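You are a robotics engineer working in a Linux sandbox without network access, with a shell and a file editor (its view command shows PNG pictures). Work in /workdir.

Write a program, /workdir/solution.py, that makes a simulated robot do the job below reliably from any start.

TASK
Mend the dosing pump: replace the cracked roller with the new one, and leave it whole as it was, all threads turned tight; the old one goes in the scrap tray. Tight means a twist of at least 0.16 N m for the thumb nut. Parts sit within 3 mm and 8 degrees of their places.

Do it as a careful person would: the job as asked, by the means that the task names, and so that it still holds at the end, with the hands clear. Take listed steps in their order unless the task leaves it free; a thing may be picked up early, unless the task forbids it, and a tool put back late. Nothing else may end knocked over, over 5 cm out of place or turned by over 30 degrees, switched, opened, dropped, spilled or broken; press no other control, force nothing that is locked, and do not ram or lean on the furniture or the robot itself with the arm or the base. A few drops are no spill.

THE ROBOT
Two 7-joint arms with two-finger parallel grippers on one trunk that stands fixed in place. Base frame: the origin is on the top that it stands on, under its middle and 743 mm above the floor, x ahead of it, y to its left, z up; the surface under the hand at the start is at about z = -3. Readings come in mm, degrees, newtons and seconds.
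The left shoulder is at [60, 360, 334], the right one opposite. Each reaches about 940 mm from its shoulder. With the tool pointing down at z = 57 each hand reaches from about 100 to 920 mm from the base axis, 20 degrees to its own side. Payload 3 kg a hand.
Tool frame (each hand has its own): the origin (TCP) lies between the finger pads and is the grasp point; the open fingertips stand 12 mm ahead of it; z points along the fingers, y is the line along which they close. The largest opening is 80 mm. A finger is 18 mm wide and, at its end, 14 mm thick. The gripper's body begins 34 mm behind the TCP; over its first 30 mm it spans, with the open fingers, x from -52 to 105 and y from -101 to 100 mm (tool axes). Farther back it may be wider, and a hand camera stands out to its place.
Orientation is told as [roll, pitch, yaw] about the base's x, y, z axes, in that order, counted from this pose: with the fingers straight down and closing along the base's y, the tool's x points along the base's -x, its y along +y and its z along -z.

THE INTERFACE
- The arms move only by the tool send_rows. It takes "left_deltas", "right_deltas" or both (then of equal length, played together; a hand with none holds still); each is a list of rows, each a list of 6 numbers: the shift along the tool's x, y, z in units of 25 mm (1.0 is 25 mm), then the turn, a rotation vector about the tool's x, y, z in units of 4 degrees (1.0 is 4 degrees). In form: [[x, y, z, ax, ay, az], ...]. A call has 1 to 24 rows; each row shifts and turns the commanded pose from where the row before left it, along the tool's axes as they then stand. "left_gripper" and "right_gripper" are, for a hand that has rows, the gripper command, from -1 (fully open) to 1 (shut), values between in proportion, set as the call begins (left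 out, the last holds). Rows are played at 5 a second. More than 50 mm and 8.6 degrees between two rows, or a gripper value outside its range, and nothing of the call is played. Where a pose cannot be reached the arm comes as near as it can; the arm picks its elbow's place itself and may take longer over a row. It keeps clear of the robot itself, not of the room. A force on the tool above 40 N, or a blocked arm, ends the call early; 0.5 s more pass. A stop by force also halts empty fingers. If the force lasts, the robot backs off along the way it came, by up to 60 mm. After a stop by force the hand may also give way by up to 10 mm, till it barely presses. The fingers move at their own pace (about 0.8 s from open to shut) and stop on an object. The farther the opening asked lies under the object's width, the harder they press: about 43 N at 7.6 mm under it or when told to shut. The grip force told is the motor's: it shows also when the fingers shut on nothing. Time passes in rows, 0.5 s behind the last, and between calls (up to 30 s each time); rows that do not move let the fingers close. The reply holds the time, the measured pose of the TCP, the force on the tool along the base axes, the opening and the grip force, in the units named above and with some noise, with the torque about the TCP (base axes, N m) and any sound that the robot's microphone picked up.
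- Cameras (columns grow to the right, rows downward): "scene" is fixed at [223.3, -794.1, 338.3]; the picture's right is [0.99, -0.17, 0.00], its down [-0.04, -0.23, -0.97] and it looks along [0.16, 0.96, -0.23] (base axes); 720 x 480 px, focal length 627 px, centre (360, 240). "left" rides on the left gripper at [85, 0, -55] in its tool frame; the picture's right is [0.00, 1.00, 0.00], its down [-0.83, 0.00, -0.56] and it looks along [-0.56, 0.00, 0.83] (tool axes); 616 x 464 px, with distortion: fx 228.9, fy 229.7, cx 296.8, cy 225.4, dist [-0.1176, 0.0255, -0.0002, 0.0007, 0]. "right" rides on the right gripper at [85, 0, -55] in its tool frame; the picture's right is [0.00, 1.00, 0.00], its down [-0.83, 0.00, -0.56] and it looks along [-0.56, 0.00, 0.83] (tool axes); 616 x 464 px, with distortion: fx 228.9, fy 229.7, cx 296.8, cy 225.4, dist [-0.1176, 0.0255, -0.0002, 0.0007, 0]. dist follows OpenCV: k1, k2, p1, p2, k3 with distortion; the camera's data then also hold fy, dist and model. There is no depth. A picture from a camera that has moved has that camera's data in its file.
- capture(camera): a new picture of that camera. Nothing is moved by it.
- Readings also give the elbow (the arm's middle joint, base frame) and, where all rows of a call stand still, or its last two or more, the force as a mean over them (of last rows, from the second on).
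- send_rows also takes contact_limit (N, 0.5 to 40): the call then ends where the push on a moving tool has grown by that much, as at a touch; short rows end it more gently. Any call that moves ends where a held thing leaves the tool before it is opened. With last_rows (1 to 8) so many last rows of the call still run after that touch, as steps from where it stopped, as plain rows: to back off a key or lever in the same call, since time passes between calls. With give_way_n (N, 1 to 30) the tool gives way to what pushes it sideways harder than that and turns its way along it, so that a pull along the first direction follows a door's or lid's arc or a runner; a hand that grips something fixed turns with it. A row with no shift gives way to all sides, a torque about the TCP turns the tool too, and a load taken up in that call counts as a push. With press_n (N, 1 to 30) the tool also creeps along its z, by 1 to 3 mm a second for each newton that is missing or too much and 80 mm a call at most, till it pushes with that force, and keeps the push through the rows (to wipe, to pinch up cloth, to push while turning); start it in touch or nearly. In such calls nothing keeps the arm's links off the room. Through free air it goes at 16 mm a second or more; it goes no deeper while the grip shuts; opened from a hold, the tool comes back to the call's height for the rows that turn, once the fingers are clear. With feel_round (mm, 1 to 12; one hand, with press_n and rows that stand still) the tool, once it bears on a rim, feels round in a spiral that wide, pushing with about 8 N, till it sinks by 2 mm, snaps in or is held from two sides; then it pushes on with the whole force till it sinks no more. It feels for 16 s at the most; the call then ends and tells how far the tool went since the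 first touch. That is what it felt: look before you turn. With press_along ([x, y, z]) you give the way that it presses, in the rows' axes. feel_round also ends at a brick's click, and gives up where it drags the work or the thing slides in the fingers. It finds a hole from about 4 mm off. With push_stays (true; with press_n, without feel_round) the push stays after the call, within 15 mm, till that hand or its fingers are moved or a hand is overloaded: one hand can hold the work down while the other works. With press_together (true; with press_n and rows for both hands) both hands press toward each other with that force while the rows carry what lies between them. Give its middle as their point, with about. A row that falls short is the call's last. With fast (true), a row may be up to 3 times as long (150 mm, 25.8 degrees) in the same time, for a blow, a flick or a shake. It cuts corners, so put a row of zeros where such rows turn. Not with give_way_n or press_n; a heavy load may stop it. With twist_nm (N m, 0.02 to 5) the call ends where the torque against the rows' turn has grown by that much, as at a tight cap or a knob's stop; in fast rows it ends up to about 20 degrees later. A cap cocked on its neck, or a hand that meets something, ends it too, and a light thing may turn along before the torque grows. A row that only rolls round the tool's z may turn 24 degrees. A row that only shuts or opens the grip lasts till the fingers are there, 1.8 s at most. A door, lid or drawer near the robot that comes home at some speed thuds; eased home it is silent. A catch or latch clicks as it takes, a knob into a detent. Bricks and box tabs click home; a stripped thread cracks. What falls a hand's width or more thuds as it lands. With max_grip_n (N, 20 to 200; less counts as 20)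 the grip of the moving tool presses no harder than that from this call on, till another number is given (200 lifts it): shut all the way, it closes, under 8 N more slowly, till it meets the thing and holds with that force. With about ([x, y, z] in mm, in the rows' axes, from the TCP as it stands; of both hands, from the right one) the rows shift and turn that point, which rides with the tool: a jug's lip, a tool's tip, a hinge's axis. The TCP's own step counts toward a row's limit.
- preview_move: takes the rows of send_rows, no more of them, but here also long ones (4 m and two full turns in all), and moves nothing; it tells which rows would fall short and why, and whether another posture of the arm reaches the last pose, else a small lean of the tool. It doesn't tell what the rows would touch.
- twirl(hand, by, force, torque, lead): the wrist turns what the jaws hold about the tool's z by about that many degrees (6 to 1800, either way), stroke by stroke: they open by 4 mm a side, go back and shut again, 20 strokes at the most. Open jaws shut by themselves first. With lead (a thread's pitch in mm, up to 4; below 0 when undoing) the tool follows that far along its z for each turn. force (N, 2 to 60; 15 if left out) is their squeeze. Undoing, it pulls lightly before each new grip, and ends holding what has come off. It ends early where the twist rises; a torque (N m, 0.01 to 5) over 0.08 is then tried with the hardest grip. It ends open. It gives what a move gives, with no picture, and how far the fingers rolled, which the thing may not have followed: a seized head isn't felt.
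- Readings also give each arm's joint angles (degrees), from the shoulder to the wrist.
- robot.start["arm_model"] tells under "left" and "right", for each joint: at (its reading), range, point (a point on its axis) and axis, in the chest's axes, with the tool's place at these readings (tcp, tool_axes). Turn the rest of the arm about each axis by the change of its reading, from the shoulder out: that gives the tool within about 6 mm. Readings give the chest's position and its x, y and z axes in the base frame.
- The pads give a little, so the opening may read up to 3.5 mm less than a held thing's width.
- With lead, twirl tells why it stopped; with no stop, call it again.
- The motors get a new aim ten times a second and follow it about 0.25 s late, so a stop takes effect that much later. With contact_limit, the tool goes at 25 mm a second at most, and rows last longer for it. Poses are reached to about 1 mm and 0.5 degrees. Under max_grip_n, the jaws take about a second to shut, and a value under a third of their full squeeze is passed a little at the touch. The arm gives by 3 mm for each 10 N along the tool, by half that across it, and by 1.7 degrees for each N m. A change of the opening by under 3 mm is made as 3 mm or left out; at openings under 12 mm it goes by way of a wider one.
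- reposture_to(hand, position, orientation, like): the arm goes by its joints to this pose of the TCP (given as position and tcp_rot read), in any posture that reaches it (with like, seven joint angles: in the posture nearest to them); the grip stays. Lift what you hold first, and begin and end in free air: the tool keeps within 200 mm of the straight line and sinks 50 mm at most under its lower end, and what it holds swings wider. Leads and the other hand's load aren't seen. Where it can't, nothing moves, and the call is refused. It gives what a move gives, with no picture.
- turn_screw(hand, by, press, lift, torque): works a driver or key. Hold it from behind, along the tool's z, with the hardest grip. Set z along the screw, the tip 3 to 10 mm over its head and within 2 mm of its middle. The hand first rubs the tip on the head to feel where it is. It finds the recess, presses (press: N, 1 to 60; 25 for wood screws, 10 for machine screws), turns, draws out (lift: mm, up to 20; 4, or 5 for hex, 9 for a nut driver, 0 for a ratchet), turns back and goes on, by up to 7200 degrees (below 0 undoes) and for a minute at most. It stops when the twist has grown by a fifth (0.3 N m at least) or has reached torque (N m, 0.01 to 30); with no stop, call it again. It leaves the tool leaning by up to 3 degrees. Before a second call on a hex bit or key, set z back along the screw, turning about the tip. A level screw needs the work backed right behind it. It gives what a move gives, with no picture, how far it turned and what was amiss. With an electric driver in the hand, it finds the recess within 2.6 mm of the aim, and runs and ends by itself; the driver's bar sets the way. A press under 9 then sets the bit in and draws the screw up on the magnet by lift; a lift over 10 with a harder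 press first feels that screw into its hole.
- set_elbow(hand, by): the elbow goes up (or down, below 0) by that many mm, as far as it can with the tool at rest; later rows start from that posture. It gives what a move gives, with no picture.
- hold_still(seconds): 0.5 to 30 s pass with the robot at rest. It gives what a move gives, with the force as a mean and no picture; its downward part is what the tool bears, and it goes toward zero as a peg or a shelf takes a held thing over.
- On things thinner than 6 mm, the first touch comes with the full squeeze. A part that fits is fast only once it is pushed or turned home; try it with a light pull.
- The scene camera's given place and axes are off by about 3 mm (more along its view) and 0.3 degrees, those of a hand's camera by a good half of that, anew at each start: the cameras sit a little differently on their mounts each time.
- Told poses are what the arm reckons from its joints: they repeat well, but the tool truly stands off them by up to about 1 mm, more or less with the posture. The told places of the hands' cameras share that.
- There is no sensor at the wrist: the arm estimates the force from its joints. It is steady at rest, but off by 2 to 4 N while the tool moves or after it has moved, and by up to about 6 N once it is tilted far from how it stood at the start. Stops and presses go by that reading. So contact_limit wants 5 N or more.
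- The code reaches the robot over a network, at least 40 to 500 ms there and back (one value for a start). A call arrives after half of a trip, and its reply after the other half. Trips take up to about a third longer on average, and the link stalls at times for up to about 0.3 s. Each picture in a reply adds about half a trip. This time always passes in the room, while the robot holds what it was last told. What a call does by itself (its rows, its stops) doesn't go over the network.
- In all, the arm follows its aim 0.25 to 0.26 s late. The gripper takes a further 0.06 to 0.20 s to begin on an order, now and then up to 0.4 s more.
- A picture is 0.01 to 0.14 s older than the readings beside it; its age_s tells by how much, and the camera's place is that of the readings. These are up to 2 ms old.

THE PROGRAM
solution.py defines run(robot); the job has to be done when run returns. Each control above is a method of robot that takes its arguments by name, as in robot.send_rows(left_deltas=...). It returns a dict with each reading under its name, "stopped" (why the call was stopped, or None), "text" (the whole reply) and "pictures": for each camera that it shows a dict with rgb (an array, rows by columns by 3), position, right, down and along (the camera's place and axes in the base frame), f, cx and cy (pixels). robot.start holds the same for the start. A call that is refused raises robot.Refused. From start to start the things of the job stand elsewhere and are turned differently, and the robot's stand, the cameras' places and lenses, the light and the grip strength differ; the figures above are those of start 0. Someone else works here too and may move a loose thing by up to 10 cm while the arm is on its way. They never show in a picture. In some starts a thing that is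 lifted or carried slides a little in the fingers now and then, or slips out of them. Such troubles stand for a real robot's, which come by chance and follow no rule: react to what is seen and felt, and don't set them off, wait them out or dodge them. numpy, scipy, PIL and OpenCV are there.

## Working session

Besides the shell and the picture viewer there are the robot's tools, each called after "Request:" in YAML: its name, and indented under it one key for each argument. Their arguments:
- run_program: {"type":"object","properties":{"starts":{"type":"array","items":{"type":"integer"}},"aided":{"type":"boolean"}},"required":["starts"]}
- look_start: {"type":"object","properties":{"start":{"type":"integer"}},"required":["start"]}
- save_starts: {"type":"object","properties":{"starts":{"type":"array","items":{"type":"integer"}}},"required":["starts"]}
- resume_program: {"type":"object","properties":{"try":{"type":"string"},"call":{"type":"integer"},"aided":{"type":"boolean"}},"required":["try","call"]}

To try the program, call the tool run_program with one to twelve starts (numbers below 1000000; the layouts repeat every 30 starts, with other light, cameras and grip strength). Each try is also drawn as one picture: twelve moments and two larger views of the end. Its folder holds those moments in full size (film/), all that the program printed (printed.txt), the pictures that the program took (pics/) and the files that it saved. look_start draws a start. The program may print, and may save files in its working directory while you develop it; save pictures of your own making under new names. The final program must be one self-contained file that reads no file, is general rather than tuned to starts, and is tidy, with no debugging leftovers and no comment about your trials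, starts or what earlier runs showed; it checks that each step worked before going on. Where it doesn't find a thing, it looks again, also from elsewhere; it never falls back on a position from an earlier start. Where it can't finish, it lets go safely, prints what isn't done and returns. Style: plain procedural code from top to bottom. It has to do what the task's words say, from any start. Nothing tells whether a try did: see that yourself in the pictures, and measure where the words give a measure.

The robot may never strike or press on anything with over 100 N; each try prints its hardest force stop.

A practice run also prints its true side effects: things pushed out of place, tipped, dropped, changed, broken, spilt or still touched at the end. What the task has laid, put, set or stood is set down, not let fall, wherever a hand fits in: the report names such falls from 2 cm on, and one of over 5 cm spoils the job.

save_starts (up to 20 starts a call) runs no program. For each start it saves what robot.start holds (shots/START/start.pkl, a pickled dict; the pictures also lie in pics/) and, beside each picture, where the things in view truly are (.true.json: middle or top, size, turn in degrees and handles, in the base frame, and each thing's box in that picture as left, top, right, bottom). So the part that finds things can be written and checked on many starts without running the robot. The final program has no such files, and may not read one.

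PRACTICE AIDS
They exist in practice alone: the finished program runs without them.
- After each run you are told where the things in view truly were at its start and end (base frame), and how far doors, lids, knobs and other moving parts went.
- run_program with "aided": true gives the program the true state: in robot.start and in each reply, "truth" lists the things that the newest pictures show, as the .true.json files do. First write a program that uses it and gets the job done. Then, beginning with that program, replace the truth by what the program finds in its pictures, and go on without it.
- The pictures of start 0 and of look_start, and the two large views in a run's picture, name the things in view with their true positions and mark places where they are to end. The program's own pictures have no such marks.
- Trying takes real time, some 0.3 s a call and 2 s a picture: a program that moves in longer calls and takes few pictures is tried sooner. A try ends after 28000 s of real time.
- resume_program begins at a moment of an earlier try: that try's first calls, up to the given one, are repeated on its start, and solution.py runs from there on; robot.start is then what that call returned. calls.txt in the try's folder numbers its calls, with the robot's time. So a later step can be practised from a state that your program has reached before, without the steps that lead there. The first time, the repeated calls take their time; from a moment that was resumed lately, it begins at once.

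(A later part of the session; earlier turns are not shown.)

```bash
                _log('. %d %.0fs' % (_N.calls, r['clock']), name[:5], len(kw.get('left_deltas', [])), o or '', r['left_position'], r['left_tcp_rot'], 'F', _r(r.get('left_mean force', r['left_contact_force']), 0), 'w', r['left_width'], ex or '', h)
            _REC.append((name, rec))
            return r
        return call
def _fmt(a):
    if isinstance(a, SimpleNamespace): return getattr(a, 'name', 'ns')
    if isinstance(a, np.ndarray): return str(_r(a)) if a.size <= 6 else 'R(t%.1f y%.1f)' % (tilt_of(a[:, 2]), heading(a[:, 0])) if a.shape == (3, 3) else 'arr'
    if isinstance(a, (list, tuple)): return '[' + ','.join(_fmt(x) for x in a[:4]) + ']'
    if isinstance(a, dict): return 'view'
    if isinstance(a, float): return '%.2f' % a
    return getattr(a, '__name__', str(a))
def _trace(name):
    f = globals()[name]
    @_ft.wraps(f)
    def g(*a, **k):
        _log('>', name, *[_fmt(x) for x in a]); _N.depth += 1; t0 = _time.process_time()
        try:
            out = f(*a, **k)
        except Trouble as e:
            _log('!! TROUBLE', e); raise
        finally:
            _N.depth -= 1
        extra = ''
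        part = a[0] if a and isinstance(a[0], SimpleNamespace) else job.cover if name in ('measure_pump', 'survey') else None
        if part is not None and part.p is not None and name in ('pin_down', 'note_seat', 'measure_pump', 'survey', 'check_seated', 'bring_over_seat', 'push_home') and _truth_origin(part):
            c, ti, ya = _truth_origin(part); extra = 'EST %s %s err %s truetilt %s' % (part.name, _r(part.p), _r(part.p - c), ti)
        if name in ('measure_pump', 'survey'): extra += ' scale %.3f table %.1f cam %s' % (job.scale, job.table, _r(job.camera_error))
        if out is not None or extra: _log('<', name, _fmt(out), extra)
        return out
    globals()[name] = g
for _n in _TRACED: _trace(_n)
_run = run
def run(robot):
    proxy = _Proxy(robot)
    try:
        _before(proxy)
        _run(proxy)
    except Exception:
        _log(_tb.format_exc()); print(_tb.format_exc()[-700:])
    print('clock', _N.clock, 'cpu %.0f' % _time.process_time())
    _pk.dump(_REC, open('rec.pkl', 'wb'))
E
cd ..; cat > build.py <<'E'
import sys,glob,re
core=''.join(open(f).read() for f in sorted(glob.glob('/workdir/dev/src/[a-y]_*.py')))
if sys.argv[1]=='debug':
    names='survey measure_pump sight_knob take_cover_off take_nut_off take_plate_off find_cracked_roller scrap_cracked_roller fit_new_roller refit_plate screw_nut_on refit_cover retire locate pin_down exact_pose sightings choose_grip still_there pick_up seen_in_hand hold_has_changed lay_aside set_down bring_over_seat push_home check_seated nut_rise sight_on_axis note_seat look_at_tray find_tray refine draw_back'.split()
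    extra=''.join(open(f).read() for f in sys.argv[2:])
    defs=set(re.findall(r'^def (\w+)',core,re.M))
    core+='\n_TRACED=%r\ndef _before(robot): pass\n'%[n for n in names if n in defs]+open('/workdir/dev/src/z_harness.py').read()+extra
open('/workdir/solution.py','w').write(core)
compile(core,'solution.py','exec')
E
python - <<'E'
s=open('/workdir/dev/off.py').read()
s=s.replace("job.leaflet=[];","job.leaflet=[]; job.white=None; job.pump=None; job.failed_grips=[];")
s=s.replace("    v=make_view(pic","    if job.white is None: learn_colours(pic)\n    v=make_view(pic")
open('/workdir/dev/off.py','w').write(s)
E
sed -i 's/^cv2.imwrite.*//' t8.py; python t8.py | cut -c1-170; python build.py debug; python -m pyflakes ../solution.py 2>&1 | head
```

```text
1 True pump [-1. -0.  3.] -1 leaf [-1. -1.] 0 8 tray [ 1. -3.] [68. 51.] 0 new [[-1, -1, 2], [62, -127, -7], [67, 28, 4]] 7 0.4 0.4 1.2
2 True pump [ 1. -1. -3.] -1 leaf [ 1. -3.] 0 9 tray [3. 5.] [66. 51.] -1 new [[3, -2, -3], [57, 158, -3], [-27, 23, -6]] 6 0.4 0.4 1.3
3 True pump [ 1.  0. -1.] 1 leaf [1. 3.] -1 13 tray [ 1. -4.] [70. 52.] 1 new [[1, 0, 2], [-84, -43, -9], [11, -55, -5]] 6 0.3 0.4 1.1
4 True pump [ 2. -2. -0.] 1 leaf [0. 2.] -1 8 tray [2. 1.] [51. 64.] 1 new [[2, -1, -1], [96, -365, 4]] 2 0.3 0.4 1.1
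5 True pump [-1. -2.  1.] 0 leaf [-1. -5.] 0 10 tray [ 1. -2.] [66. 53.] 0 new [[-1, -2, -1], [152, -26, -2], [42, -56, -4]] 6 0.3 0.4 1.0
6 True pump [-1.  1.  4.] 1 leaf [-1.  1.] 1 10 tray [1. 2.] [64. 51.] 0 new [[1, 1, 2], [25, -160, 7], [95, -320, -4]] 4 0.3 0.4 1.2
7 True pump [-0. -2.  3.] 1 leaf [-1. -2.] -1 11 tray [ 0. -3.] [51. 68.] -2 new [[0, -2, -1], [145, -147, 0], [97, -347, -5]] 6 0.3 0.4 1.1
8 True pump [-1. -1.  1.] -1 leaf [-2.  1.] 0 5 tray [1. 1.] [63. 53.] 0 new [[0, 0, 0], [-179, -362, -6], [-88, -361, -5]] 6 0.3 0.4 1.1
9 True pump [-1. -2. -1.] 0 leaf [-4. -2.] 1 6 tray [-0.  3.] [63. 51.] 0 new [[0, -1, -3], [148, 200, -2], [-129, 228, 7]] 4 0.4 0.4 1.3
10 True pump [-2. -3.  3.] -1 leaf [-3. -4.] 0 11 tray [0. 2.] [50. 69.] -1 new [[-1, -3, 1], [50, -188, -3], [203, -121, 1]] 5 0.4 0.4 0.9
11 True pump [-0. -3.  4.] 2 leaf [ 0. -4.] -1 7 tray [-1. -7.] [69. 54.] 0 new [[0, -4, 2], [-76, -135, -5], [-154, 19, 2]] 6 0.4 0.4 1.2
12 True pump [-0. -1.  2.] 0 leaf [-1. -4.] 1 8 tray [ 1. -1.] [50. 64.] 0 new [[1, -2, -1], [176, -75, -6], [260, 86, 0]] 7 0.4 0.4 1.1
python3.13: No module named pyflakes
```

Request:
run_program:
  starts: [13,2]
  aided: true

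```text
start 13: the program ran to its end; ended at 103 s after 97 calls; force stops 0; side effects: none; picture: runs/017_start13/film.png
truly, at the start (base frame, mm): new roller middle [216.0, 103.0, 7.0], turned 57.0 degrees; pump roller middle [366.0, 118.0, 57.0], turned -93.0 degrees; pump roller middle [367.0, 149.0, 57.0], turned -93.0 degrees; rotor plate middle [353.0, 134.0, 75.0], turned -93.0 degrees; thumb nut middle [358.0, 134.0, 88.0], turned -93.0 degrees; pump cover middle [358.0, 134.0, 81.0], turned -93.0 degrees; cracked roller middle [340.0, 135.0, 57.0], turned -93.0 degrees; scrap top [342.0, -146.0, 0.0], turned -96.0 degrees; leaflet middle [696.0, 114.0, 126.0], turned -94.0 degrees; scrap tray middle [342.0, -146.0, 10.0], turned -96.0 degrees
truly, at the end (base frame, mm): new roller middle [216.0, 103.0, 7.0], turned 57.0 degrees; pump roller middle [366.0, 118.0, 57.0], turned -93.0 degrees; pump roller middle [367.0, 149.0, 57.0], turned -93.0 degrees; rotor plate middle [353.0, 134.0, 75.0], turned -93.0 degrees; thumb nut middle [358.0, 134.0, 88.0], turned -93.0 degrees; pump cover middle [486.0, 149.0, 34.0], turned -123.0 degrees; cracked roller middle [340.0, 135.0, 57.0], turned -93.0 degrees; scrap top [342.0, -146.0, 0.0], turned -96.0 degrees; leaflet middle [696.0, 114.0, 126.0], turned -94.0 degrees; scrap tray middle [342.0, -146.0, 10.0], turned -96.0 degrees
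Trying again: the thumb nut isn't to be seen on the pump.
Trying again: the thumb nut isn't to be seen on the pump.
Trying again: the thumb nut isn't to be seen on the pump.
Trying again: the thumb nut isn't to be seen on the pump.
Trying again: the thumb nut isn't to be seen on the pump.
Trying again: the thumb nut isn't to be seen on the pump.
Not done: taking the thumb nut off, taking the rotor plate off, finding the cracked roller, putting the cracked roller in the scrap tray, fitting the new roller, putting the rotor plate back, screwing the thumb nut tight, putting the cover back.
clock 103.4 cpu 6

start 2: the program ran to its end; ended at 584 s after 224 calls; force stops 0; side effects: none; picture: runs/017_start2/film.png
truly, at the start (base frame, mm): new roller middle [392.0, 70.0, 4.0], turned -98.0 degrees; pump roller middle [316.0, 9.0, 55.0], turned -95.0 degrees; pump roller middle [319.0, 40.0, 55.0], turned -95.0 degrees; rotor plate middle [304.0, 26.0, 73.0], turned -95.0 degrees; thumb nut middle [309.0, 25.0, 86.0], turned -95.0 degrees; pump cover middle [309.0, 25.0, 79.0], turned -95.0 degrees; cracked roller middle [291.0, 27.0, 55.0], turned -95.0 degrees; scrap top [282.0, -253.0, -2.0], turned -98.0 degrees; leaflet middle [549.0, 52.0, 121.0], turned -84.0 degrees; scrap tray middle [282.0, -253.0, 8.0], turned -98.0 degrees
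truly, at the end (base frame, mm): new roller middle [379.0, 73.0, 5.0], turned -19.0 degrees; pump roller middle [316.0, 9.0, 55.0], turned -95.0 degrees; pump roller middle [319.0, 40.0, 55.0], turned -95.0 degrees; rotor plate middle [356.0, 155.0, 2.0], turned -125.0 degrees; thumb nut middle [427.0, -45.0, 2.0], turned -60.0 degrees; pump cover middle [194.0, 35.0, 32.0], turned -125.0 degrees; cracked roller middle [288.0, -254.0, 9.0], turned -90.0 degrees; scrap top [282.0, -253.0, -2.0], turned -98.0 degrees; leaflet middle [560.0, 56.0, 121.0], turned -85.0 degrees; scrap tray middle [282.0, -253.0, 8.0], turned -98.0 degrees
Trying again: the new roller has slipped out of the fingers.
Trying again: there is no room to grip the new roller.
Trying again: there is no room to grip the new roller.
Trying again: there is no room to grip the new roller.
Trying again: there is no room to grip the new roller.
Trying again: there is no room to grip the new roller.
Not done: fitting the new roller, putting the rotor plate back, screwing the thumb nut tight, putting the cover back.
clock 584.0 cpu 13
```

```bash
cd /workdir; grep -v "^ *\. [0-9]" runs/017_start13/log.txt | grep -v "\. pic" | cut -c1-200 | head -50; echo ======; grep -v "^ *\. [0-9]" runs/017_start2/log.txt | grep -v -E "\. pic|> refine|> seen|> hold" | cut -c1-200 | head -130
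```

```text
> survey
  > find_tray [view,view,view,view]
  < find_tray True 
  > sightings new roller [view,view,view,view]
  < sightings [[215.2, 103.0, 8.6],[307.4, 59.5, -1.5],[394.8, 54.5, -1.2],[315.5, 213.2, 1.2]] 
< survey None EST cover [355.2, 134.5, 113.2] err [-2.8, 0.5, 1.2] truetilt 0 scale 1.000 table -8.8 cam [0.0, 0.0, 0.0]
> measure_pump
  > sight_knob [view,view,view]
  > note_seat cover [357.8, 134.2, 0.0] 0 0
  < note_seat None EST cover [357.8, 134.2, 112.9] err [-0.2, 0.2, 0.6] truetilt 0
< measure_pump None EST cover [357.8, 134.2, 112.9] err [-0.2, 0.2, 0.6] truetilt 0 scale 0.956 table -3.8 cam [-3.0, 0.8, 0.5]
> take_cover_off
  > pick_up cover
    > choose_grip cover
    < choose_grip [[0.0, 0.0, 1.0],[[357.8, 134.2, 114.8],0,0]] 
    > seen_in_hand view
      > refine cover [view] [357.8, 133.7, 112.9] R(t0.5 y-0.0) R(t179.4 y179.8) [[0.0, 1.0, 0.0]]
      < refine [[357.4, 134.0, 113.1],R(t3.0 y-0.0),[0.39]] 
    < seen_in_hand [[1.0, -0.1, 0.9],R(t177.3 y179.8),0.39] 
  < pick_up True 
  > lay_aside
    > set_down [[486.5, 148.7, 66.7],-30.00,-0.30]
> take_nut_off
  > sight_on_axis thumb nut [view,view,view]
    > refine thumb nut [view,view,view] [358.6, 134.1, 88.8] R(t0.0 y0.0) R(t0.0 y0.0) []
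    < refine [[358.1, 134.0, 89.0],R(t0.0 y0.0),[0.51,0.44,0.43]] 
    !! TROUBLE the thumb nut isn't to be seen on the pump
  !! TROUBLE the thumb nut isn't to be seen on the pump
> draw_back
> take_nut_off
  > sight_on_axis thumb nut [view,view,view]
    > refine thumb nut [view,view,view] [358.4, 134.1, 89.8] R(t0.0 y0.0) R(t0.0 y0.0) []
    < refine [[357.9, 134.1, 89.5],R(t0.0 y0.0),[0.51,0.40,0.48]] 
    !! TROUBLE the thumb nut isn't to be seen on the pump
  !! TROUBLE the thumb nut isn't to be seen on the pump
> draw_back
> take_nut_off
  > sight_on_axis thumb nut [view,view,view]
    > refine thumb nut [view,view,view] [358.4, 134.1, 89.9] R(t0.0 y0.0) R(t0.0 y0.0) []
    < refine [[358.0, 134.1, 89.4],R(t0.0 y0.0),[0.54,0.45,0.47]] 
    !! TROUBLE the thumb nut isn't to be seen on the pump
  !! TROUBLE the thumb nut isn't to be seen on the pump
> draw_back
> take_nut_off
  > sight_on_axis thumb nut [view,view,view]
    > refine thumb nut [view,view,view] [358.3, 134.1, 89.7] R(t0.0 y0.0) R(t0.0 y0.0) []
    < refine [[357.8, 134.1, 89.1],R(t0.0 y0.0),[0.55,0.40,0.44]] 
    !! TROUBLE the thumb nut isn't to be seen on the pump
  !! TROUBLE the thumb nut isn't to be seen on the pump
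> draw_back
======
> survey
  > find_tray [view,view,view,view]
  < find_tray True 
  > sightings new roller [view,view,view,view]
  < sightings [[395.1, 68.5, 0.5],[361.8, 95.4, -9.4],[261.4, -48.9, -4.8],[274.7, 105.9, -9.4]] 
< survey None EST cover [310.8, 23.2, 107.2] err [1.8, -1.8, -2.8] truetilt 0 scale 1.000 table -14.8 cam [0.0, 0.0, 0.0]
> measure_pump
  > sight_knob [view,view,view]
  > note_seat cover [308.5, 25.0, 0.0] 0 0
  < note_seat None EST cover [308.5, 25.0, 110.4] err [-0.5, -0.0, 0.1] truetilt 0
< measure_pump None EST cover [308.5, 25.0, 110.4] err [-0.5, -0.0, 0.1] truetilt 0 scale 0.956 table -6.2 cam [3.9, 0.4, -3.7]
> take_cover_off
  > pick_up cover
    > choose_grip cover
    < choose_grip [[0.0, 0.0, 1.0],[[308.5, 25.0, 112.3],0,0]] 
      < refine [[308.4, 24.7, 110.6],R(t0.9 y-0.0),[0.44]] 
    < seen_in_hand [[0.4, -0.3, 1.6],R(t179.0 y-179.7),0.44] 
  < pick_up True 
  > lay_aside
    > set_down [[192.3, 34.8, 64.9],-30.00,-0.10]
> take_nut_off
  > sight_on_axis thumb nut [view,view,view]
    < refine [[308.7, 25.1, 86.0],R(t0.0 y0.0),[0.42,0.53,0.60]] 
  < sight_on_axis [[308.7, 25.1, 86.0],R(t0.0 y0.0)] 
  > note_seat thumb nut [308.6, 25.0, 0.0] 0 0
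  < note_seat None EST thumb nut [308.6, 25.0, 85.0] err [-0.4, 0.0, -1.0] truetilt 0
  > nut_rise
    < refine [[308.6, 25.0, 92.9],R(t0.0 y0.0),[0.41]] 
  < nut_rise 7.91 
  > nut_rise
    < refine [[308.6, 25.0, 91.1],R(t0.0 y0.0),[0.52]] 
  < nut_rise 6.09 
  > nut_rise
    < refine [[308.6, 25.0, 93.5],R(t0.0 y0.0),[0.48]] 
  < nut_rise 8.50 
  > nut_rise
    < refine [[308.6, 25.0, 93.5],R(t0.0 y0.0),[0.54]] 
  < nut_rise 8.41 
    < refine [[306.4, 23.5, 100.2],R(t0.4 y-0.0),[0.58]] 
  < seen_in_hand [[2.6, -0.3, 8.5],R(t179.9 y-140.0),0.58] 
  > lay_aside
    > set_down [[426.0, -46.0, 7.7],0.00,-0.30]
> take_plate_off
  > sight_on_axis rotor plate [view,view,view] [[0.0, 0.0, 1.0]]
    < refine [[308.7, 25.1, 73.5],R(t0.0 y54.5),[0.70,0.74,0.80]] 
  < sight_on_axis [[308.7, 25.1, 73.5],R(t0.0 y54.5)] 
  > note_seat rotor plate [308.7, 25.1, 73.5] 54.51 -65.49
  < note_seat None EST rotor plate [308.7, 25.1, 72.6] err [0.7, -0.6, -0.4] truetilt 0
  > pick_up rotor plate
    > choose_grip rotor plate
    < choose_grip [[0.0, 0.0, 1.0],[[308.7, 25.1, 83.6],-65.49,0]] 
  < pick_up True 
  > lay_aside
    > set_down [[360.0, 151.8, 11.7],-95.49,0.30]
> find_cracked_roller
  > note_seat cracked roller [291.1, 26.8, 54.9] 0 -5.68
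  < note_seat None EST cracked roller [291.1, 26.8, 54.9] err [0.1, -0.2, -0.1] truetilt 0
> scrap_cracked_roller
  > pick_up cracked roller
    > choose_grip cracked roller
    < choose_grip [[0.0, 0.0, 1.0],[[291.1, 26.8, 66.0],-5.68,0]] 
  < pick_up True 
  > look_at_tray
    > find_tray [view]
    < find_tray True 
  > set_down [[285.3, -254.3, 19.4],0,0]
  > locate cracked roller
    > pin_down cracked roller [287.2, -255.3, 8.4]
      > exact_pose cracked roller [view,view,view] [287.2, -255.3, 8.4] -6.22 14
        < refine [[287.7, -254.2, 8.9],R(t1.4 y5.6),[0.66,0.71,0.55]] 
        < refine [[288.0, -252.8, 9.8],R(t86.9 y89.0),[0.39,0.23,0.25]] 
      < exact_pose [[287.7, -254.2, 8.9],R(t1.4 y5.6),[0.66,0.71,0.55]] 
    < pin_down True EST cracked roller [287.7, -254.2, 8.9] err [-0.3, -0.2, -0.1] truetilt 0
  > look_at_tray
    > find_tray [view]
    < find_tray True 
> fit_new_roller
  > bring_over_seat new roller 81.00
    > locate new roller
      > pin_down new roller [395.1, 68.5, 0.5]
        > exact_pose new roller [view,view,view] [395.1, 68.5, 0.5] -6.22 14
          < refine [[392.4, 69.4, 4.7],R(t88.6 y-4.1),[0.81,0.76,0.79]] 
          < refine [[394.6, 68.4, -1.8],R(t7.7 y0.2),[0.27,0.22,0.30]] 
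        < exact_pose [[392.4, 69.4, 4.7],R(t88.6 y-4.1),[0.81,0.76,0.79]] 
      < pin_down True EST new roller [392.4, 69.4, 4.7] err [0.4, -0.6, 0.7] truetilt 90
    > pick_up new roller
      > choose_grip new roller
      < choose_grip [[1.0, -0.1, 0.0],[[397.8, 68.6, 11.2],-8.17,30.15]] 
      > still_there new roller
        < refine [[391.8, 69.4, 4.7],R(t88.6 y-4.1),[0.51]] 
      < still_there True 
    < pick_up True 
    > lay_aside
      . preview 9 left hand would fall short: row 6 (row 6: the arm would meet the other arm; short by 5.0 mm and 1.0 degrees; another posture of th
      > set_down [[207.4, -137.1, 15.2],21.83,-30.00]
        !! TROUBLE the new roller has slipped out of the fingers
      !! TROUBLE the new roller has slipped out of the fingers
    !! TROUBLE the new roller has slipped out of the fingers
  !! TROUBLE the new roller has slipped out of the fingers
> draw_back
> fit_new_roller
  > bring_over_seat new roller 81.00
    > locate new roller
      > pin_down new roller [392.5, 68.9, 90.9]
        > exact_pose new roller [view,view,view] [392.5, 68.9, 90.9] -6.22 14
          < refine [[379.1, 73.2, 4.1],R(t4.6 y0.0),[0.76,0.71,0.78]] 
          < refine [[385.6, 72.9, 12.1],R(t87.6 y-0.9),[0.25,0.20,0.32]] 
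        < exact_pose [[379.1, 73.2, 4.1],R(t4.6 y0.0),[0.76,0.71,0.78]] 
      < pin_down True EST new roller [379.1, 73.2, 4.3] err [0.1, 0.2, -0.7] truetilt 0
    > pick_up new roller
      > choose_grip new roller
        !! TROUBLE there is no room to grip the new roller
      !! TROUBLE there is no room to grip the new roller
    !! TROUBLE there is no room to grip the new roller
  !! TROUBLE there is no room to grip the new roller
> draw_back
> fit_new_roller
  > bring_over_seat new roller 81.00
    > locate new roller
      > pin_down new roller [379.1, 73.2, 4.3]
        > exact_pose new roller [view,view,view] [379.1, 73.2, 4.3] -6.22 14
          < refine [[379.7, 73.2, 4.3],R(t1.1 y0.0),[0.72,0.00,0.72]] 
          < refine [[377.3, 73.3, 11.2],R(t93.9 y176.7),[0.29,0.00,0.28]] 
        < exact_pose [[379.7, 73.2, 4.3],R(t1.1 y0.0),[0.72,0.00,0.72]] 
      < pin_down True EST new roller [379.7, 73.2, 4.3] err [0.7, 0.2, -0.7] truetilt 0
    > pick_up new roller
      > choose_grip new roller
        !! TROUBLE there is no room to grip the new roller
      !! TROUBLE there is no room to grip the new roller
    !! TROUBLE there is no room to grip the new roller
```

```bash
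cd /workdir/dev; wc -l src/*.py; cat src/a_base.py
```

```text
  240 src/a_base.py
  311 src/b_see.py
  230 src/c_move.py
  226 src/d_hand.py
  338 src/e_job.py
   82 src/z_harness.py
 1427 total
"""Replace the cracked roller of the dosing pump.

The left arm does the job, guided by its hand camera, while the right arm is parked.
Cover, thumb nut and rotor plate come off and are laid on the table, the cracked roller
goes into the scrap tray, the new one onto its pin, and the pump is put together again.

Lengths are in mm, angles in degrees. The sizes given here are nominal: they are
multiplied by the scale that the jaws measure at the cover's knob.
"""
import itertools
import re
from types import SimpleNamespace

import cv2
import numpy as np
from scipy.optimize import minimize
from scipy.spatial.transform import Rotation

AXES = np.eye(3)
UP = AXES[2]
TOOL_DOWN = np.diag([-1.0, 1.0, -1.0])
STILL = [0.0] * 6

SHOULDER = np.array([60.0, 360.0, 0.0])
CAMERA = np.array([85.0, 0.0, -55.0])   # in the tool's axes
FINGERTIP = 12.0                        # ahead of the TCP
YAW_RANGE = (-225.0, 75.0)              # what the wrist allows
PITCH_RANGE = (-30.0, 45.0)             # what the hand's body allows close to the table
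BODY_ROW = 380                          # below this row a picture shows the gripper's body

BOX_TOP, RING_TOP, PIN_TOP, STUD_TOP, COVER_TOP = 49.5, 60.0, 81.0, 97.0, 110.0
PIN_CIRCLE = 18.5
THREAD_PITCH = 1.25
NUT_TORQUE = 0.25                       # N m; tight is 0.16
LEAFLET_LEAN = 56.0

SURE = dict(dark=0.4, yellow=0.5, red=0.5, brown=0.4, pale=0.6)   # the likeness from which a part counts as seen

CELL = 3.0                              # of the map of the table
MAP_X, MAP_Y = np.meshgrid(np.arange(90, 700, CELL), np.arange(-520, 580, CELL), indexing="ij")

job = SimpleNamespace()                 # all that is known about the robot and the room


class Trouble(Exception):
    """A step didn't work out."""


# ---------------------------------------------------------------- geometry

def norm(vector):
    return float(np.linalg.norm(vector))


def wrap(angle, about=0.0, period=360.0):
    return (angle - about + period / 2) % period - period / 2 + about


def heading(vector):
    return float(np.degrees(np.arctan2(vector[1], vector[0])))


def toward(angle):
    return np.array([np.cos(np.radians(angle)), np.sin(np.radians(angle)), 0.0])


def tilt_of(axis):
    return float(np.degrees(np.arccos(np.clip(axis[2], -1, 1))))


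def turned(yaw, pitch=0.0):
    return Rotation.from_euler("ZY", [yaw, pitch], degrees=True).as_matrix()


def tool_axes(yaw, pitch):
    """A positive pitch raises the camera's side of the hand."""
    return turned(yaw, pitch) @ TOOL_DOWN


def at_height(point, z):
    return np.array([point[0], point[1], z], float)


def ramp(values, zero, one):
    return np.clip((values - zero) / (one - zero), 0, 1)


def blur(image, sigma):
    return cv2.GaussianBlur(image, (0, 0), sigma)


# ---------------------------------------------------------------- the parts

def disc(radius, low, high, shade=1.0, end_shade=None, at=(0, 0)):
    """A round piece of a part, with the shades that it has in the part's colour map."""
    angles = np.linspace(0, 2 * np.pi, 36, endpoint=False)
    return prism(radius * np.c_[np.cos(angles), np.sin(angles)] + at, low, high, shade, end_shade)


def prism(outline, low, high, shade=1.0, end_shade=None):
    corners = np.c_[np.tile(outline, (2, 1)), np.repeat([low, high], len(outline))]
    return corners, shade, shade if end_shade is None else end_shade


def make_part(name, colour, pieces, body, width, tip, seat_height):
    """The origin of a part is the middle of the cylinder that it is gripped by.

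    pieces: how it looks, from the bottom up. body: the cylinders (radius, low, high) that it fills.
    width: the opening that the jaws read on it. tip: where the fingertips stand along its axis.
    seat_height: of its origin over the table when it is fitted.
    """
    return SimpleNamespace(name=name, colour=colour, pieces=pieces, body=body, width=width, tip=tip,
                           seat_height=seat_height, foot=-body[0][1], radius=body[0][0],
                           p=None, R=AXES, grip_yaw=0.0, fitted=False, seat=None, seat_yaw=0.0, seat_grip_yaw=0.0)


def make_roller(name, colour, side_shade):
    pieces = [disc(3.4, -11, -11, 0), disc(10, -11, 11, side_shade, 1), disc(3.4, 11, 11, 0)]
    return make_part(name, colour, pieces, [(10, -11, 11)], 18.4, -1.0, 64.0)


def make_parts():
    arms = []
    for angle in (0, 120, 240):
        along, across = PIN_CIRCLE * toward(angle)[:2], 5.3 * toward(angle + 90)[:2]
        arms += [prism([across, -across, along - across, along + across], -7.5, -3.5),
                 disc(7.3, -7.5, -3.3, at=along), disc(3.3, -3.3, -3.3, 0, at=along)]
    job.cover = make_part("cover", "dark", [disc(45, -13, -13, -0.3), disc(10, -12, -6), disc(14.15, -6, 6)],
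                          [(45, -72.5, -12), (14.5, -12, 6)], 27.9, -10.5, 122.0)
    job.nut = make_part("thumb nut", "yellow", [disc(14.1, -7.5, 7.5)], [(14.5, -7.5, 7.5)], 27.9, -5.5, 95.5)
    job.plate = make_part("rotor plate", "red", arms + [disc(11, -7.5, 6.5)],
                          [(26, -7.5, -3), (11, -3, 7.5)], 20.5, -1.1, 82.5)
    job.old = make_roller("cracked roller", "brown", 1.0)
    job.new = make_roller("new roller", "pale", 0.65)
    job.parts = [job.cover, job.nut, job.plate, job.old, job.new]


def height(nominal):
    return job.table + nominal * job.scale


def lowest(part, R):
    """How far the part reaches under its origin in the attitude R."""
    upright = R[2, 2]
    return job.scale * max(radius * np.sqrt(max(0, 1 - upright ** 2)) - min(low * upright, high * upright)
                           for radius, low, high in part.body)


# ---------------------------------------------------------------- room to move

def block(middle, R, half):
    """An obstacle: a box by its three half sizes, or a cylinder by its radius and half height."""
    return np.asarray(middle, float), R, np.asarray(half, float)


def standing(place, yaw, half, top):
    return block(at_height(place, (job.table + top) / 2), turned(yaw), [*half, (top - job.table) / 2])


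def part_blocks(part):
    return [block(part.p + part.R[:, 2] * job.scale * (low + high) / 2, part.R,
                  job.scale * np.array([radius, (high - low) / 2])) for radius, low, high in part.body]


def pump_blocks():
    if job.pump is None:
        return []
    s, yaw = job.scale, job.pump_yaw
    return [standing(job.pump, yaw, [58 * s, 73 * s], height(BOX_TOP)),
            standing(job.pump, yaw, [59 * s, 88 * s], height(4)),
            standing(job.pump + 64 * s * toward(yaw), yaw, [9, 18], height(BOX_TOP)),
            standing(job.pump, yaw, [42 * s], height(RING_TOP)),
            standing(job.pump, yaw, [29 * s], height(PIN_TOP)),
            standing(job.pump, yaw, [5], height(STUD_TOP))]


def tray_blocks():
    walls = []
    for side in range(4):
        yaw, half = job.tray.yaw + 90 * side, np.roll(job.tray.half, side)
        walls.append(standing(job.tray.p + (half[0] - 3) * toward(yaw), yaw, [5, half[1] + 2], height(28)))
    return walls


def obstacles(but=None):
    blocks = pump_blocks() + job.leaflet + (tray_blocks() if job.tray else [])
    for part in job.parts:
        if part.p is not None and part is not but and part is not job.held:
            blocks += part_blocks(part)
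    return blocks


def gap(points, blocks):
    """The least distance from the points to the blocks; negative inside."""
    least = np.inf
    for middle, R, half in blocks:
        local = np.abs((np.atleast_2d(points) - middle) @ R)
        if len(half) == 2:
            local = np.c_[np.hypot(local[:, 0], local[:, 1]), local[:, 2]]
        local = local - half
        least = min(least, (np.linalg.norm(np.maximum(local, 0), axis=1) + np.minimum(local.max(1), 0)).min())
    return least


def finger_boxes(opening):
    inner = opening / 2
    return [((-9, 9), (side * inner, side * (inner + thick)), span) for side in (-1, 1)
            for thick, span in ((14, (-9, FINGERTIP)), (21, (-17, -9)), (27, (-36, -17)))]


def hand_points(opening):
    """Points on the skin of the hand and wrist, in the tool's axes."""
    boxes = finger_boxes(opening) + [((-23, 23), (-101, 101), (-55, -35)), ((-33, 33), (-101, 101), (-112, -55)),
                                     ((-52, -25), (-15, 15), (-85, -47)), ((33, 106), (-14, 14), (-90, -54)),
                                     ((-46, 46), (-46, 46), (-240, -112))]
    points = []
    for spans in boxes:
        step = 12 if spans[2][1] > -55 else 25
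        grid = np.stack(np.meshgrid(*[np.linspace(a, b, int(abs(b - a) / step) + 2) for a, b in spans]), -1)
        skin = np.ones(grid.shape[:3], bool)
        skin[1:-1, 1:-1, 1:-1] = False
        points.append(grid[skin])
    return np.vstack(points)


def held_points():
    """Points on the rims of the part in the hand, in the tool's axes."""
    rims = np.vstack([disc(*cylinder)[0][::2] for cylinder in job.held.body])
    return job.scale * rims @ job.hold.R.T + job.hold.p


def placed(points, pose):
    p, yaw, pitch = pose
    return points @ tool_axes(yaw, pitch).T + p


def in_sight(eye, point, margin=0.0):
    return gap(np.linspace(point, eye, 60), pump_blocks() + job.leaflet) > margin
```

```bash
cd /workdir/dev; cat src/b_see.py
```

```text
# ---------------------------------------------------------------- pictures

def channels(picture):
    return np.log(blur(picture["rgb"].astype(np.float32), 0.7) + 3)


def tints(logs):
    return np.diff(logs - job.white, axis=-1)


def learn_colours(picture):
    """Takes white from the gripper's body, and the table's tint from a picture that is mostly table."""
    logs = channels(picture)
    job.white = logs[410:450, 100:500].mean((0, 1))
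    job.white -= job.white.mean()
    job.table_tint = np.median(tints(logs[:200]), (0, 1))


def make_view(picture, R, opening):
    """Adds colour maps, from 0 to 1, to a picture."""
    logs = channels(picture)
    red, green, blue = (logs - job.white).transpose(2, 0, 1)
    table = ramp(np.linalg.norm(blur(tints(logs), 0.8) - job.table_tint, axis=2) / norm(job.table_tint), 0.85, 0.3)
    light = np.log(np.exp(logs).mean(2))
    light -= np.median(light[:BODY_ROW][table[:BODY_ROW] >= np.percentile(table[:BODY_ROW], 85)])
    view = dict(picture, tool=R, table=table, light=light, warmth=red - green,
                yellow=ramp(green - blue, 0.3, 0.7) * ramp(red - green, 0.75, 0.55),
                red=ramp(red - green, 0.45, 0.8),
                brown=ramp(red - green, 0.05, 0.25) * ramp(red - green, 0.9, 0.6) * ramp(green - blue, 1.1, 0.6),
                dark=ramp(light, 0.3, -0.9),
                pale=0.7 * ramp(light, -0.1, 1.1) + 0.3 * (1 - table))
    view["open"] = np.ones(light.shape, np.float32)
    view["open"][BODY_ROW:] = 0
    for _, across, along in finger_boxes(opening + 1):
        face = np.array(list(itertools.product([9], across, along)))
        pixels = project(view, (face - CAMERA) @ R.T + picture["position"])
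        cv2.fillConvexPoly(view["open"], cv2.convexHull(pixels.round().astype(np.int32)), 0)
    return view


def eye_of(view):
    return view["position"] + view["tool"] @ job.camera_error


def project(view, points):
    rays = np.atleast_2d(points) - eye_of(view)
    depth = np.maximum(rays @ view["along"], 1.0)
    x, y = np.clip(rays @ view["right"] / depth, -3, 3), np.clip(rays @ view["down"] / depth, -3, 3)
    k1, k2, p1, p2, k3 = view["dist"]
    r2 = x * x + y * y
    radial = 1 + r2 * (k1 + r2 * (k2 + r2 * k3))
    return np.c_[view["f"] * (x * radial + 2 * p1 * x * y + p2 * (r2 + 2 * x * x)) + view["cx"],
                 view["fy"] * (y * radial + p1 * (r2 + 2 * y * y) + 2 * p2 * x * y) + view["cy"]]


def ray_through(view, pixel):
    lens = np.array([[view["f"], 0, view["cx"]], [0, view["fy"], view["cy"]], [0, 0, 1]])
    x, y = cv2.undistortPointsIter(np.array([[pixel]], float), lens, np.array(view["dist"], float), None, None,
                                   (cv2.TERM_CRITERIA_COUNT, 30, 0))[0, 0]
    ray = x * np.array(view["right"]) + y * np.array(view["down"]) + view["along"]
    return ray / norm(ray)


def sample(view, colour, points):
    """A colour map at points in the room; zero where the hand hides them."""
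    pixels = project(view, np.reshape(points, (-1, 3))).astype(np.float32).reshape(len(points), -1, 2)
    return cv2.remap(view[colour] * view["open"], pixels, None, cv2.INTER_LINEAR)


def from_above(view, colour, z):
    return sample(view, colour, np.dstack([MAP_X, MAP_Y, np.full(MAP_X.shape, z)]))


def peaks(response, count, apart):
    """The places and values of the highest peaks in a map of the table."""
    response, found = response.copy(), []
    for _ in range(count):
        cell = np.unravel_index(response.argmax(), response.shape)
        found.append((np.array([MAP_X[cell], MAP_Y[cell], 0.0]), float(response[cell])))
        response[np.hypot(MAP_X - MAP_X[cell], MAP_Y - MAP_Y[cell]) < apart] = -np.inf
    return found


def patch(yaw, along, across):
    """A filter for maps of the table: the mean over a turned rectangle."""
    reach = np.ceil(np.hypot(np.abs(along).max(), np.abs(across).max()) / CELL)
    x, y = CELL * np.mgrid[-reach:reach + 1, -reach:reach + 1]
    u, v, _ = np.tensordot(turned(yaw).T, [x, y, 0 * x], 1)
    inside = (u >= along[0]) & (u <= along[1]) & (v >= across[0]) & (v <= across[1])
    return (inside / inside.sum()).astype(np.float32)


def mean_over(image, yaw, along, across):
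    return cv2.filter2D(image, -1, patch(yaw, along, across), borderType=cv2.BORDER_REPLICATE)


# ---------------------------------------------------------------- matching parts with pictures

def window(part, view, p, R, margin):
    """The rows and columns that the part covers, or None if it is out of the picture."""
    pixels = project(view, job.scale * np.vstack([piece[0] for piece in part.pieces]) @ R.T + p)
    size = (view["open"].shape[1], BODY_ROW)
    low, high = np.clip([pixels.min(0) - margin, pixels.max(0) + margin], 0, size).astype(int)
    middle = project(view, p)[0]
    if min(*middle, *(size - middle)) < 5 or not view["open"][int(middle[1]), int(middle[0])]:
        return None
    return slice(low[1], high[1]), slice(low[0], high[0])


def edges(image):
    return blur(image, 0.7) - blur(image, 2.5)


def sketch(part, view, p, R, area):
    """The edges that the part would show in its colour map."""
    rows, columns = area
    size = (columns.stop - columns.start, rows.stop - rows.start)
    canvas = np.zeros((3 * size[1], 3 * size[0]), np.float32)
    level = (eye_of(view) - p) @ R[:, 2] / job.scale
    for corners, shade, end_shade in part.pieces[::1 if level > 0 else -1]:
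        pixels = project(view, job.scale * corners @ R.T + p) - (columns.start, rows.start)
        pixels = (16 * (3 * pixels + 1)).round().astype(np.int32)
        cv2.fillConvexPoly(canvas, cv2.convexHull(pixels), shade, shift=4)
        if end_shade != shade and not corners[0, 2] < level < corners[-1, 2]:
            cv2.fillConvexPoly(canvas, np.split(pixels, 2)[int(level > 0)], end_shade, shift=4)
    return edges(cv2.resize(canvas, size, interpolation=cv2.INTER_AREA)) * view["open"][area]


def edges_seen(view, colour):
    if colour + " edges" not in view:
        view[colour + " edges"] = edges(view[colour]) * view["open"]
    return view[colour + " edges"]


def likeness(part, view, p, R):
    """How well the picture shows the part in that pose, up to 1."""
    area = window(part, view, p, R, 8)
    if area is None:
        return 0.0
    drawn, seen = sketch(part, view, p, R, area), edges_seen(view, part.colour)[area]
    near = np.minimum(blur(np.abs(drawn), 1.5) / 0.05, 1)
    return float((drawn * seen).sum() / np.sqrt((drawn ** 2).sum() * (near * (seen ** 2 + 4e-4)).sum() + 1e-9))


def line_of_sight(part, view, p, R, reach):
    """The ray to the part's origin, searched for within reach of p."""
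    area = window(part, view, p, R, 5)
    if area is None:
        return None
    pad = int(reach * view["f"] / norm(p - eye_of(view))) + 1
    seen = np.pad(edges_seen(view, part.colour), pad)
    seen = seen[area[0].start:area[0].stop + 2 * pad, area[1].start:area[1].stop + 2 * pad]
    shift = cv2.minMaxLoc(cv2.matchTemplate(seen, sketch(part, view, p, R, area), cv2.TM_CCORR))[3]
    return ray_through(view, project(view, p)[0] + shift - pad)


def triangulate(part, views, p, R, reach):
    """Where the lines of sight meet; where they leave it open, the height of p is kept."""
    normal, target = np.diag([1e-6, 1e-6, 0.004]), np.diag([1e-6, 1e-6, 0.004]) @ p
    for view in views:
        ray = line_of_sight(part, view, p, R, reach)
        if ray is not None:
            across = AXES - np.outer(ray, ray)
            normal, target = normal + across, target + across @ eye_of(view)
    return np.linalg.solve(normal, target)


def climb(score, count):
    """The highest score near zero, for arguments that matter in steps of about one."""
    best = np.zeros(count)
    for size in (1.0, 0.4):
        simplex = best + size * np.vstack([np.zeros(count), np.eye(count)])
        best = minimize(lambda u: -score(u), best, method="Nelder-Mead",
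                        options=dict(initial_simplex=simplex, xatol=0.04, fatol=1, maxfev=60 * count)).x
    return best


def refine(part, views, p, R, shifts, turns=()):
    """The best pose near (p, R) by the given shifts and turns, and its likeness in each view."""
    shifts, turns = np.reshape(shifts, (-1, 3)), np.reshape(turns, (-1, 3))

    def pose(u):
        turn = Rotation.from_rotvec(4 * u[len(shifts):] @ turns, degrees=True).as_matrix()
        return p + u[:len(shifts)] @ shifts, turn @ R

    best = climb(lambda u: sum(likeness(part, view, *pose(u)) for view in views), len(shifts) + len(turns))
    return *pose(best), [likeness(part, view, *pose(best)) for view in views]


def attitudes(part):
    """The ways in which a loose part may rest."""
    yaw = heading(part.R[:, 0]) if part.R[2, 2] > 0.7 else part.seat_yaw
    if part is job.plate:
        return [turned(yaw + turn) for turn in range(-60, 60, 15)]
    return [turned(yaw)] + [turned(way, 90) for way in range(0, 360 if part is job.cover else 180, 30)]


def rough_poses(part, views, place, support, reach):
    """(likeness, p, R) for each attitude of a part near that place, the best first."""
    poses = []
    for R in attitudes(part):
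        p = triangulate(part, views, at_height(place, support + lowest(part, R)), R, reach)
        poses.append((np.mean([likeness(part, view, p, R) for view in views]), p, R))
    return sorted(poses, key=lambda pose: -pose[0])


def exact_pose(part, views, place, support, reach):
    """(p, R, likeness in each view) of a part near that place."""
    fits = []
    for _, p, R in rough_poses(part, views, place, support, reach)[:2]:
        turns = R.T if part is job.plate else R.T[:2]
        fits.append(refine(part, views, p, R, AXES, turns))
    p, R, likes = max(fits, key=lambda fit: sum(fit[2]))
    if R[2, 2] < 0 and len(part.body) == 1:
        R = R @ TOOL_DOWN
    return p, R, likes


def support_at(place):
    """The height of what a part would lie on."""
    return height(BOX_TOP) if gap(at_height(place, height(25)), pump_blocks()[:1]) < 0 else job.table


def sightings(part, views):
    """The places where the pictures seem to show a loose part, the likeliest first."""
    size = min(part.width, 22) / CELL
    others = [pin for pin in job.pins if part is job.new and norm(pin - part.seat) > 1]
    seeds, found = [], []
    for view, support, rise in itertools.product(views, (job.table, height(BOX_TOP)), {part.foot, part.radius}):
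        plan = from_above(view, part.colour, support + rise)
        for place, _ in peaks(blur(plan, 0.25 * size) - blur(plan, size), 14, 25):
            point = at_height(place, support + rise)
            if support_at(place) == support and in_sight(eye_of(view), point) and \
                    all(norm(point - seed) > 10 for seed in seeds):
                seeds.append(point)
    for seed in seeds:
        seen = [view for view in views if in_sight(eye_of(view), seed) and window(part, view, seed, AXES, 0)]
        like, p, R = rough_poses(part, seen, seed, support_at(seed), 8)[0]
        resting = -12 < p[2] - lowest(part, R) - support_at(p) < 25
        if like > 0.4 and resting and all(norm(p - pin) > 12 for pin in others):
            found.append((like * min(len(seen), 3) ** 0.3, p))
    places = []
    for _, p in sorted(found, key=lambda item: -item[0]):
        if all(norm(p - other) > 20 for other in places):
            places.append(p)
    return places


# ---------------------------------------------------------------- the things that stand on the table

def map_table(views):
    """Marks where the bare table is seen in any of the pictures."""
    bare = np.max([blur(from_above(view, "table", job.table), 0.7) for view in views], 0)
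    job.taken = ramp(bare, 0.7, 0.4).astype(np.float32)


def find_pump(views):
    """Looks for the pump's footprint with the cover's knob over it. Tells whether it was found."""
    yaws = np.arange(-30, 31, 3)
    fits = np.array([2.3 * mean_over(job.taken, yaw, (-58, 58), (-86, 86))
                     - 2.3 * mean_over(job.taken, yaw, (-80, 80), (-108, 108)) for yaw in yaws])
    found = []
    for place, value in peaks(fits.max(0), 3, 80):
        p = triangulate(job.cover, views, at_height(place, height(job.cover.seat_height)), AXES, 20)
        like = np.mean(sorted(likeness(job.cover, view, p, AXES) for view in views)[-3:])
        if value > 0.5 and like > 0.3 and abs(p[2] - height(job.cover.seat_height)) < 30:
            found.append((like + value, p))
    if found:
        job.cover.p = max(found, key=lambda item: item[0])[1]
        job.pump = at_height(job.cover.p, 0)
        near = np.hypot(MAP_X - job.pump[0], MAP_Y - job.pump[1]) < 10
        job.pump_yaw = float(yaws[fits[:, near].max(1).argmax()])
    return bool(found)


def find_leaflet():
    """The leaflet's foot is the long straight end of the bare table behind the pump; it leans back from there."""
    behind = MAP_X > job.pump[0] + 75
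    feet = []
    for yaw in np.arange(-40, 41, 2):
        step = mean_over(job.taken, yaw, (1, 12), (-180, 180)) - mean_over(job.taken, yaw, (-12, -1), (-180, 180))
        feet.append((*peaks(step * behind, 1, 0)[0], yaw))
    place, value, yaw = max(feet, key=lambda foot: foot[1])
    job.leaflet = []
    if value > 0.5:
        along = np.arange(-330, 331, CELL)
        line = place + 8 * toward(yaw) + along[:, None] * toward(yaw + 90)
        cells = ((line[:, 1::-1] - (MAP_Y[0, 0], MAP_X[0, 0])) / CELL).astype(np.float32)[None]
        bare = along[cv2.remap(job.taken, cells, None, cv2.INTER_LINEAR)[0] < 0.5]
        right, left = max(bare[bare < -150], default=-330), min(bare[bare > 150], default=330)
        R = turned(yaw, -LEAFLET_LEAN)
        foot = at_height(place, job.table) + (left + right) / 2 * toward(yaw + 90)
        job.leaflet = [block(foot + R @ [190, 0, -100], R, [190, (left - right) / 2, 100])]


def find_tray(views):
    """Looks for the yellow scrap tray. Tells whether it was found."""
    seen = np.sum([from_above(view, "open", height(14)) for view in views], 0)
    yellow = np.sum([from_above(view, "yellow", height(14)) for view in views], 0) > 0.5 * np.maximum(seen, 1)
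    outlines = cv2.findContours(yellow.astype(np.uint8), cv2.RETR_EXTERNAL, cv2.CHAIN_APPROX_NONE)[0]
    if not outlines:
        return False
    (column, row), size, angle = cv2.minAreaRect(max(outlines, key=cv2.contourArea))
    half = (np.array(size) + 1) * CELL / 2
    if half.min() < 38 or half.max() > 80:
        return False
    job.tray = SimpleNamespace(p=np.array([MAP_X[0, 0] + row * CELL, MAP_Y[0, 0] + column * CELL, 0]),
                               yaw=90 - angle, half=half)
    return True
```

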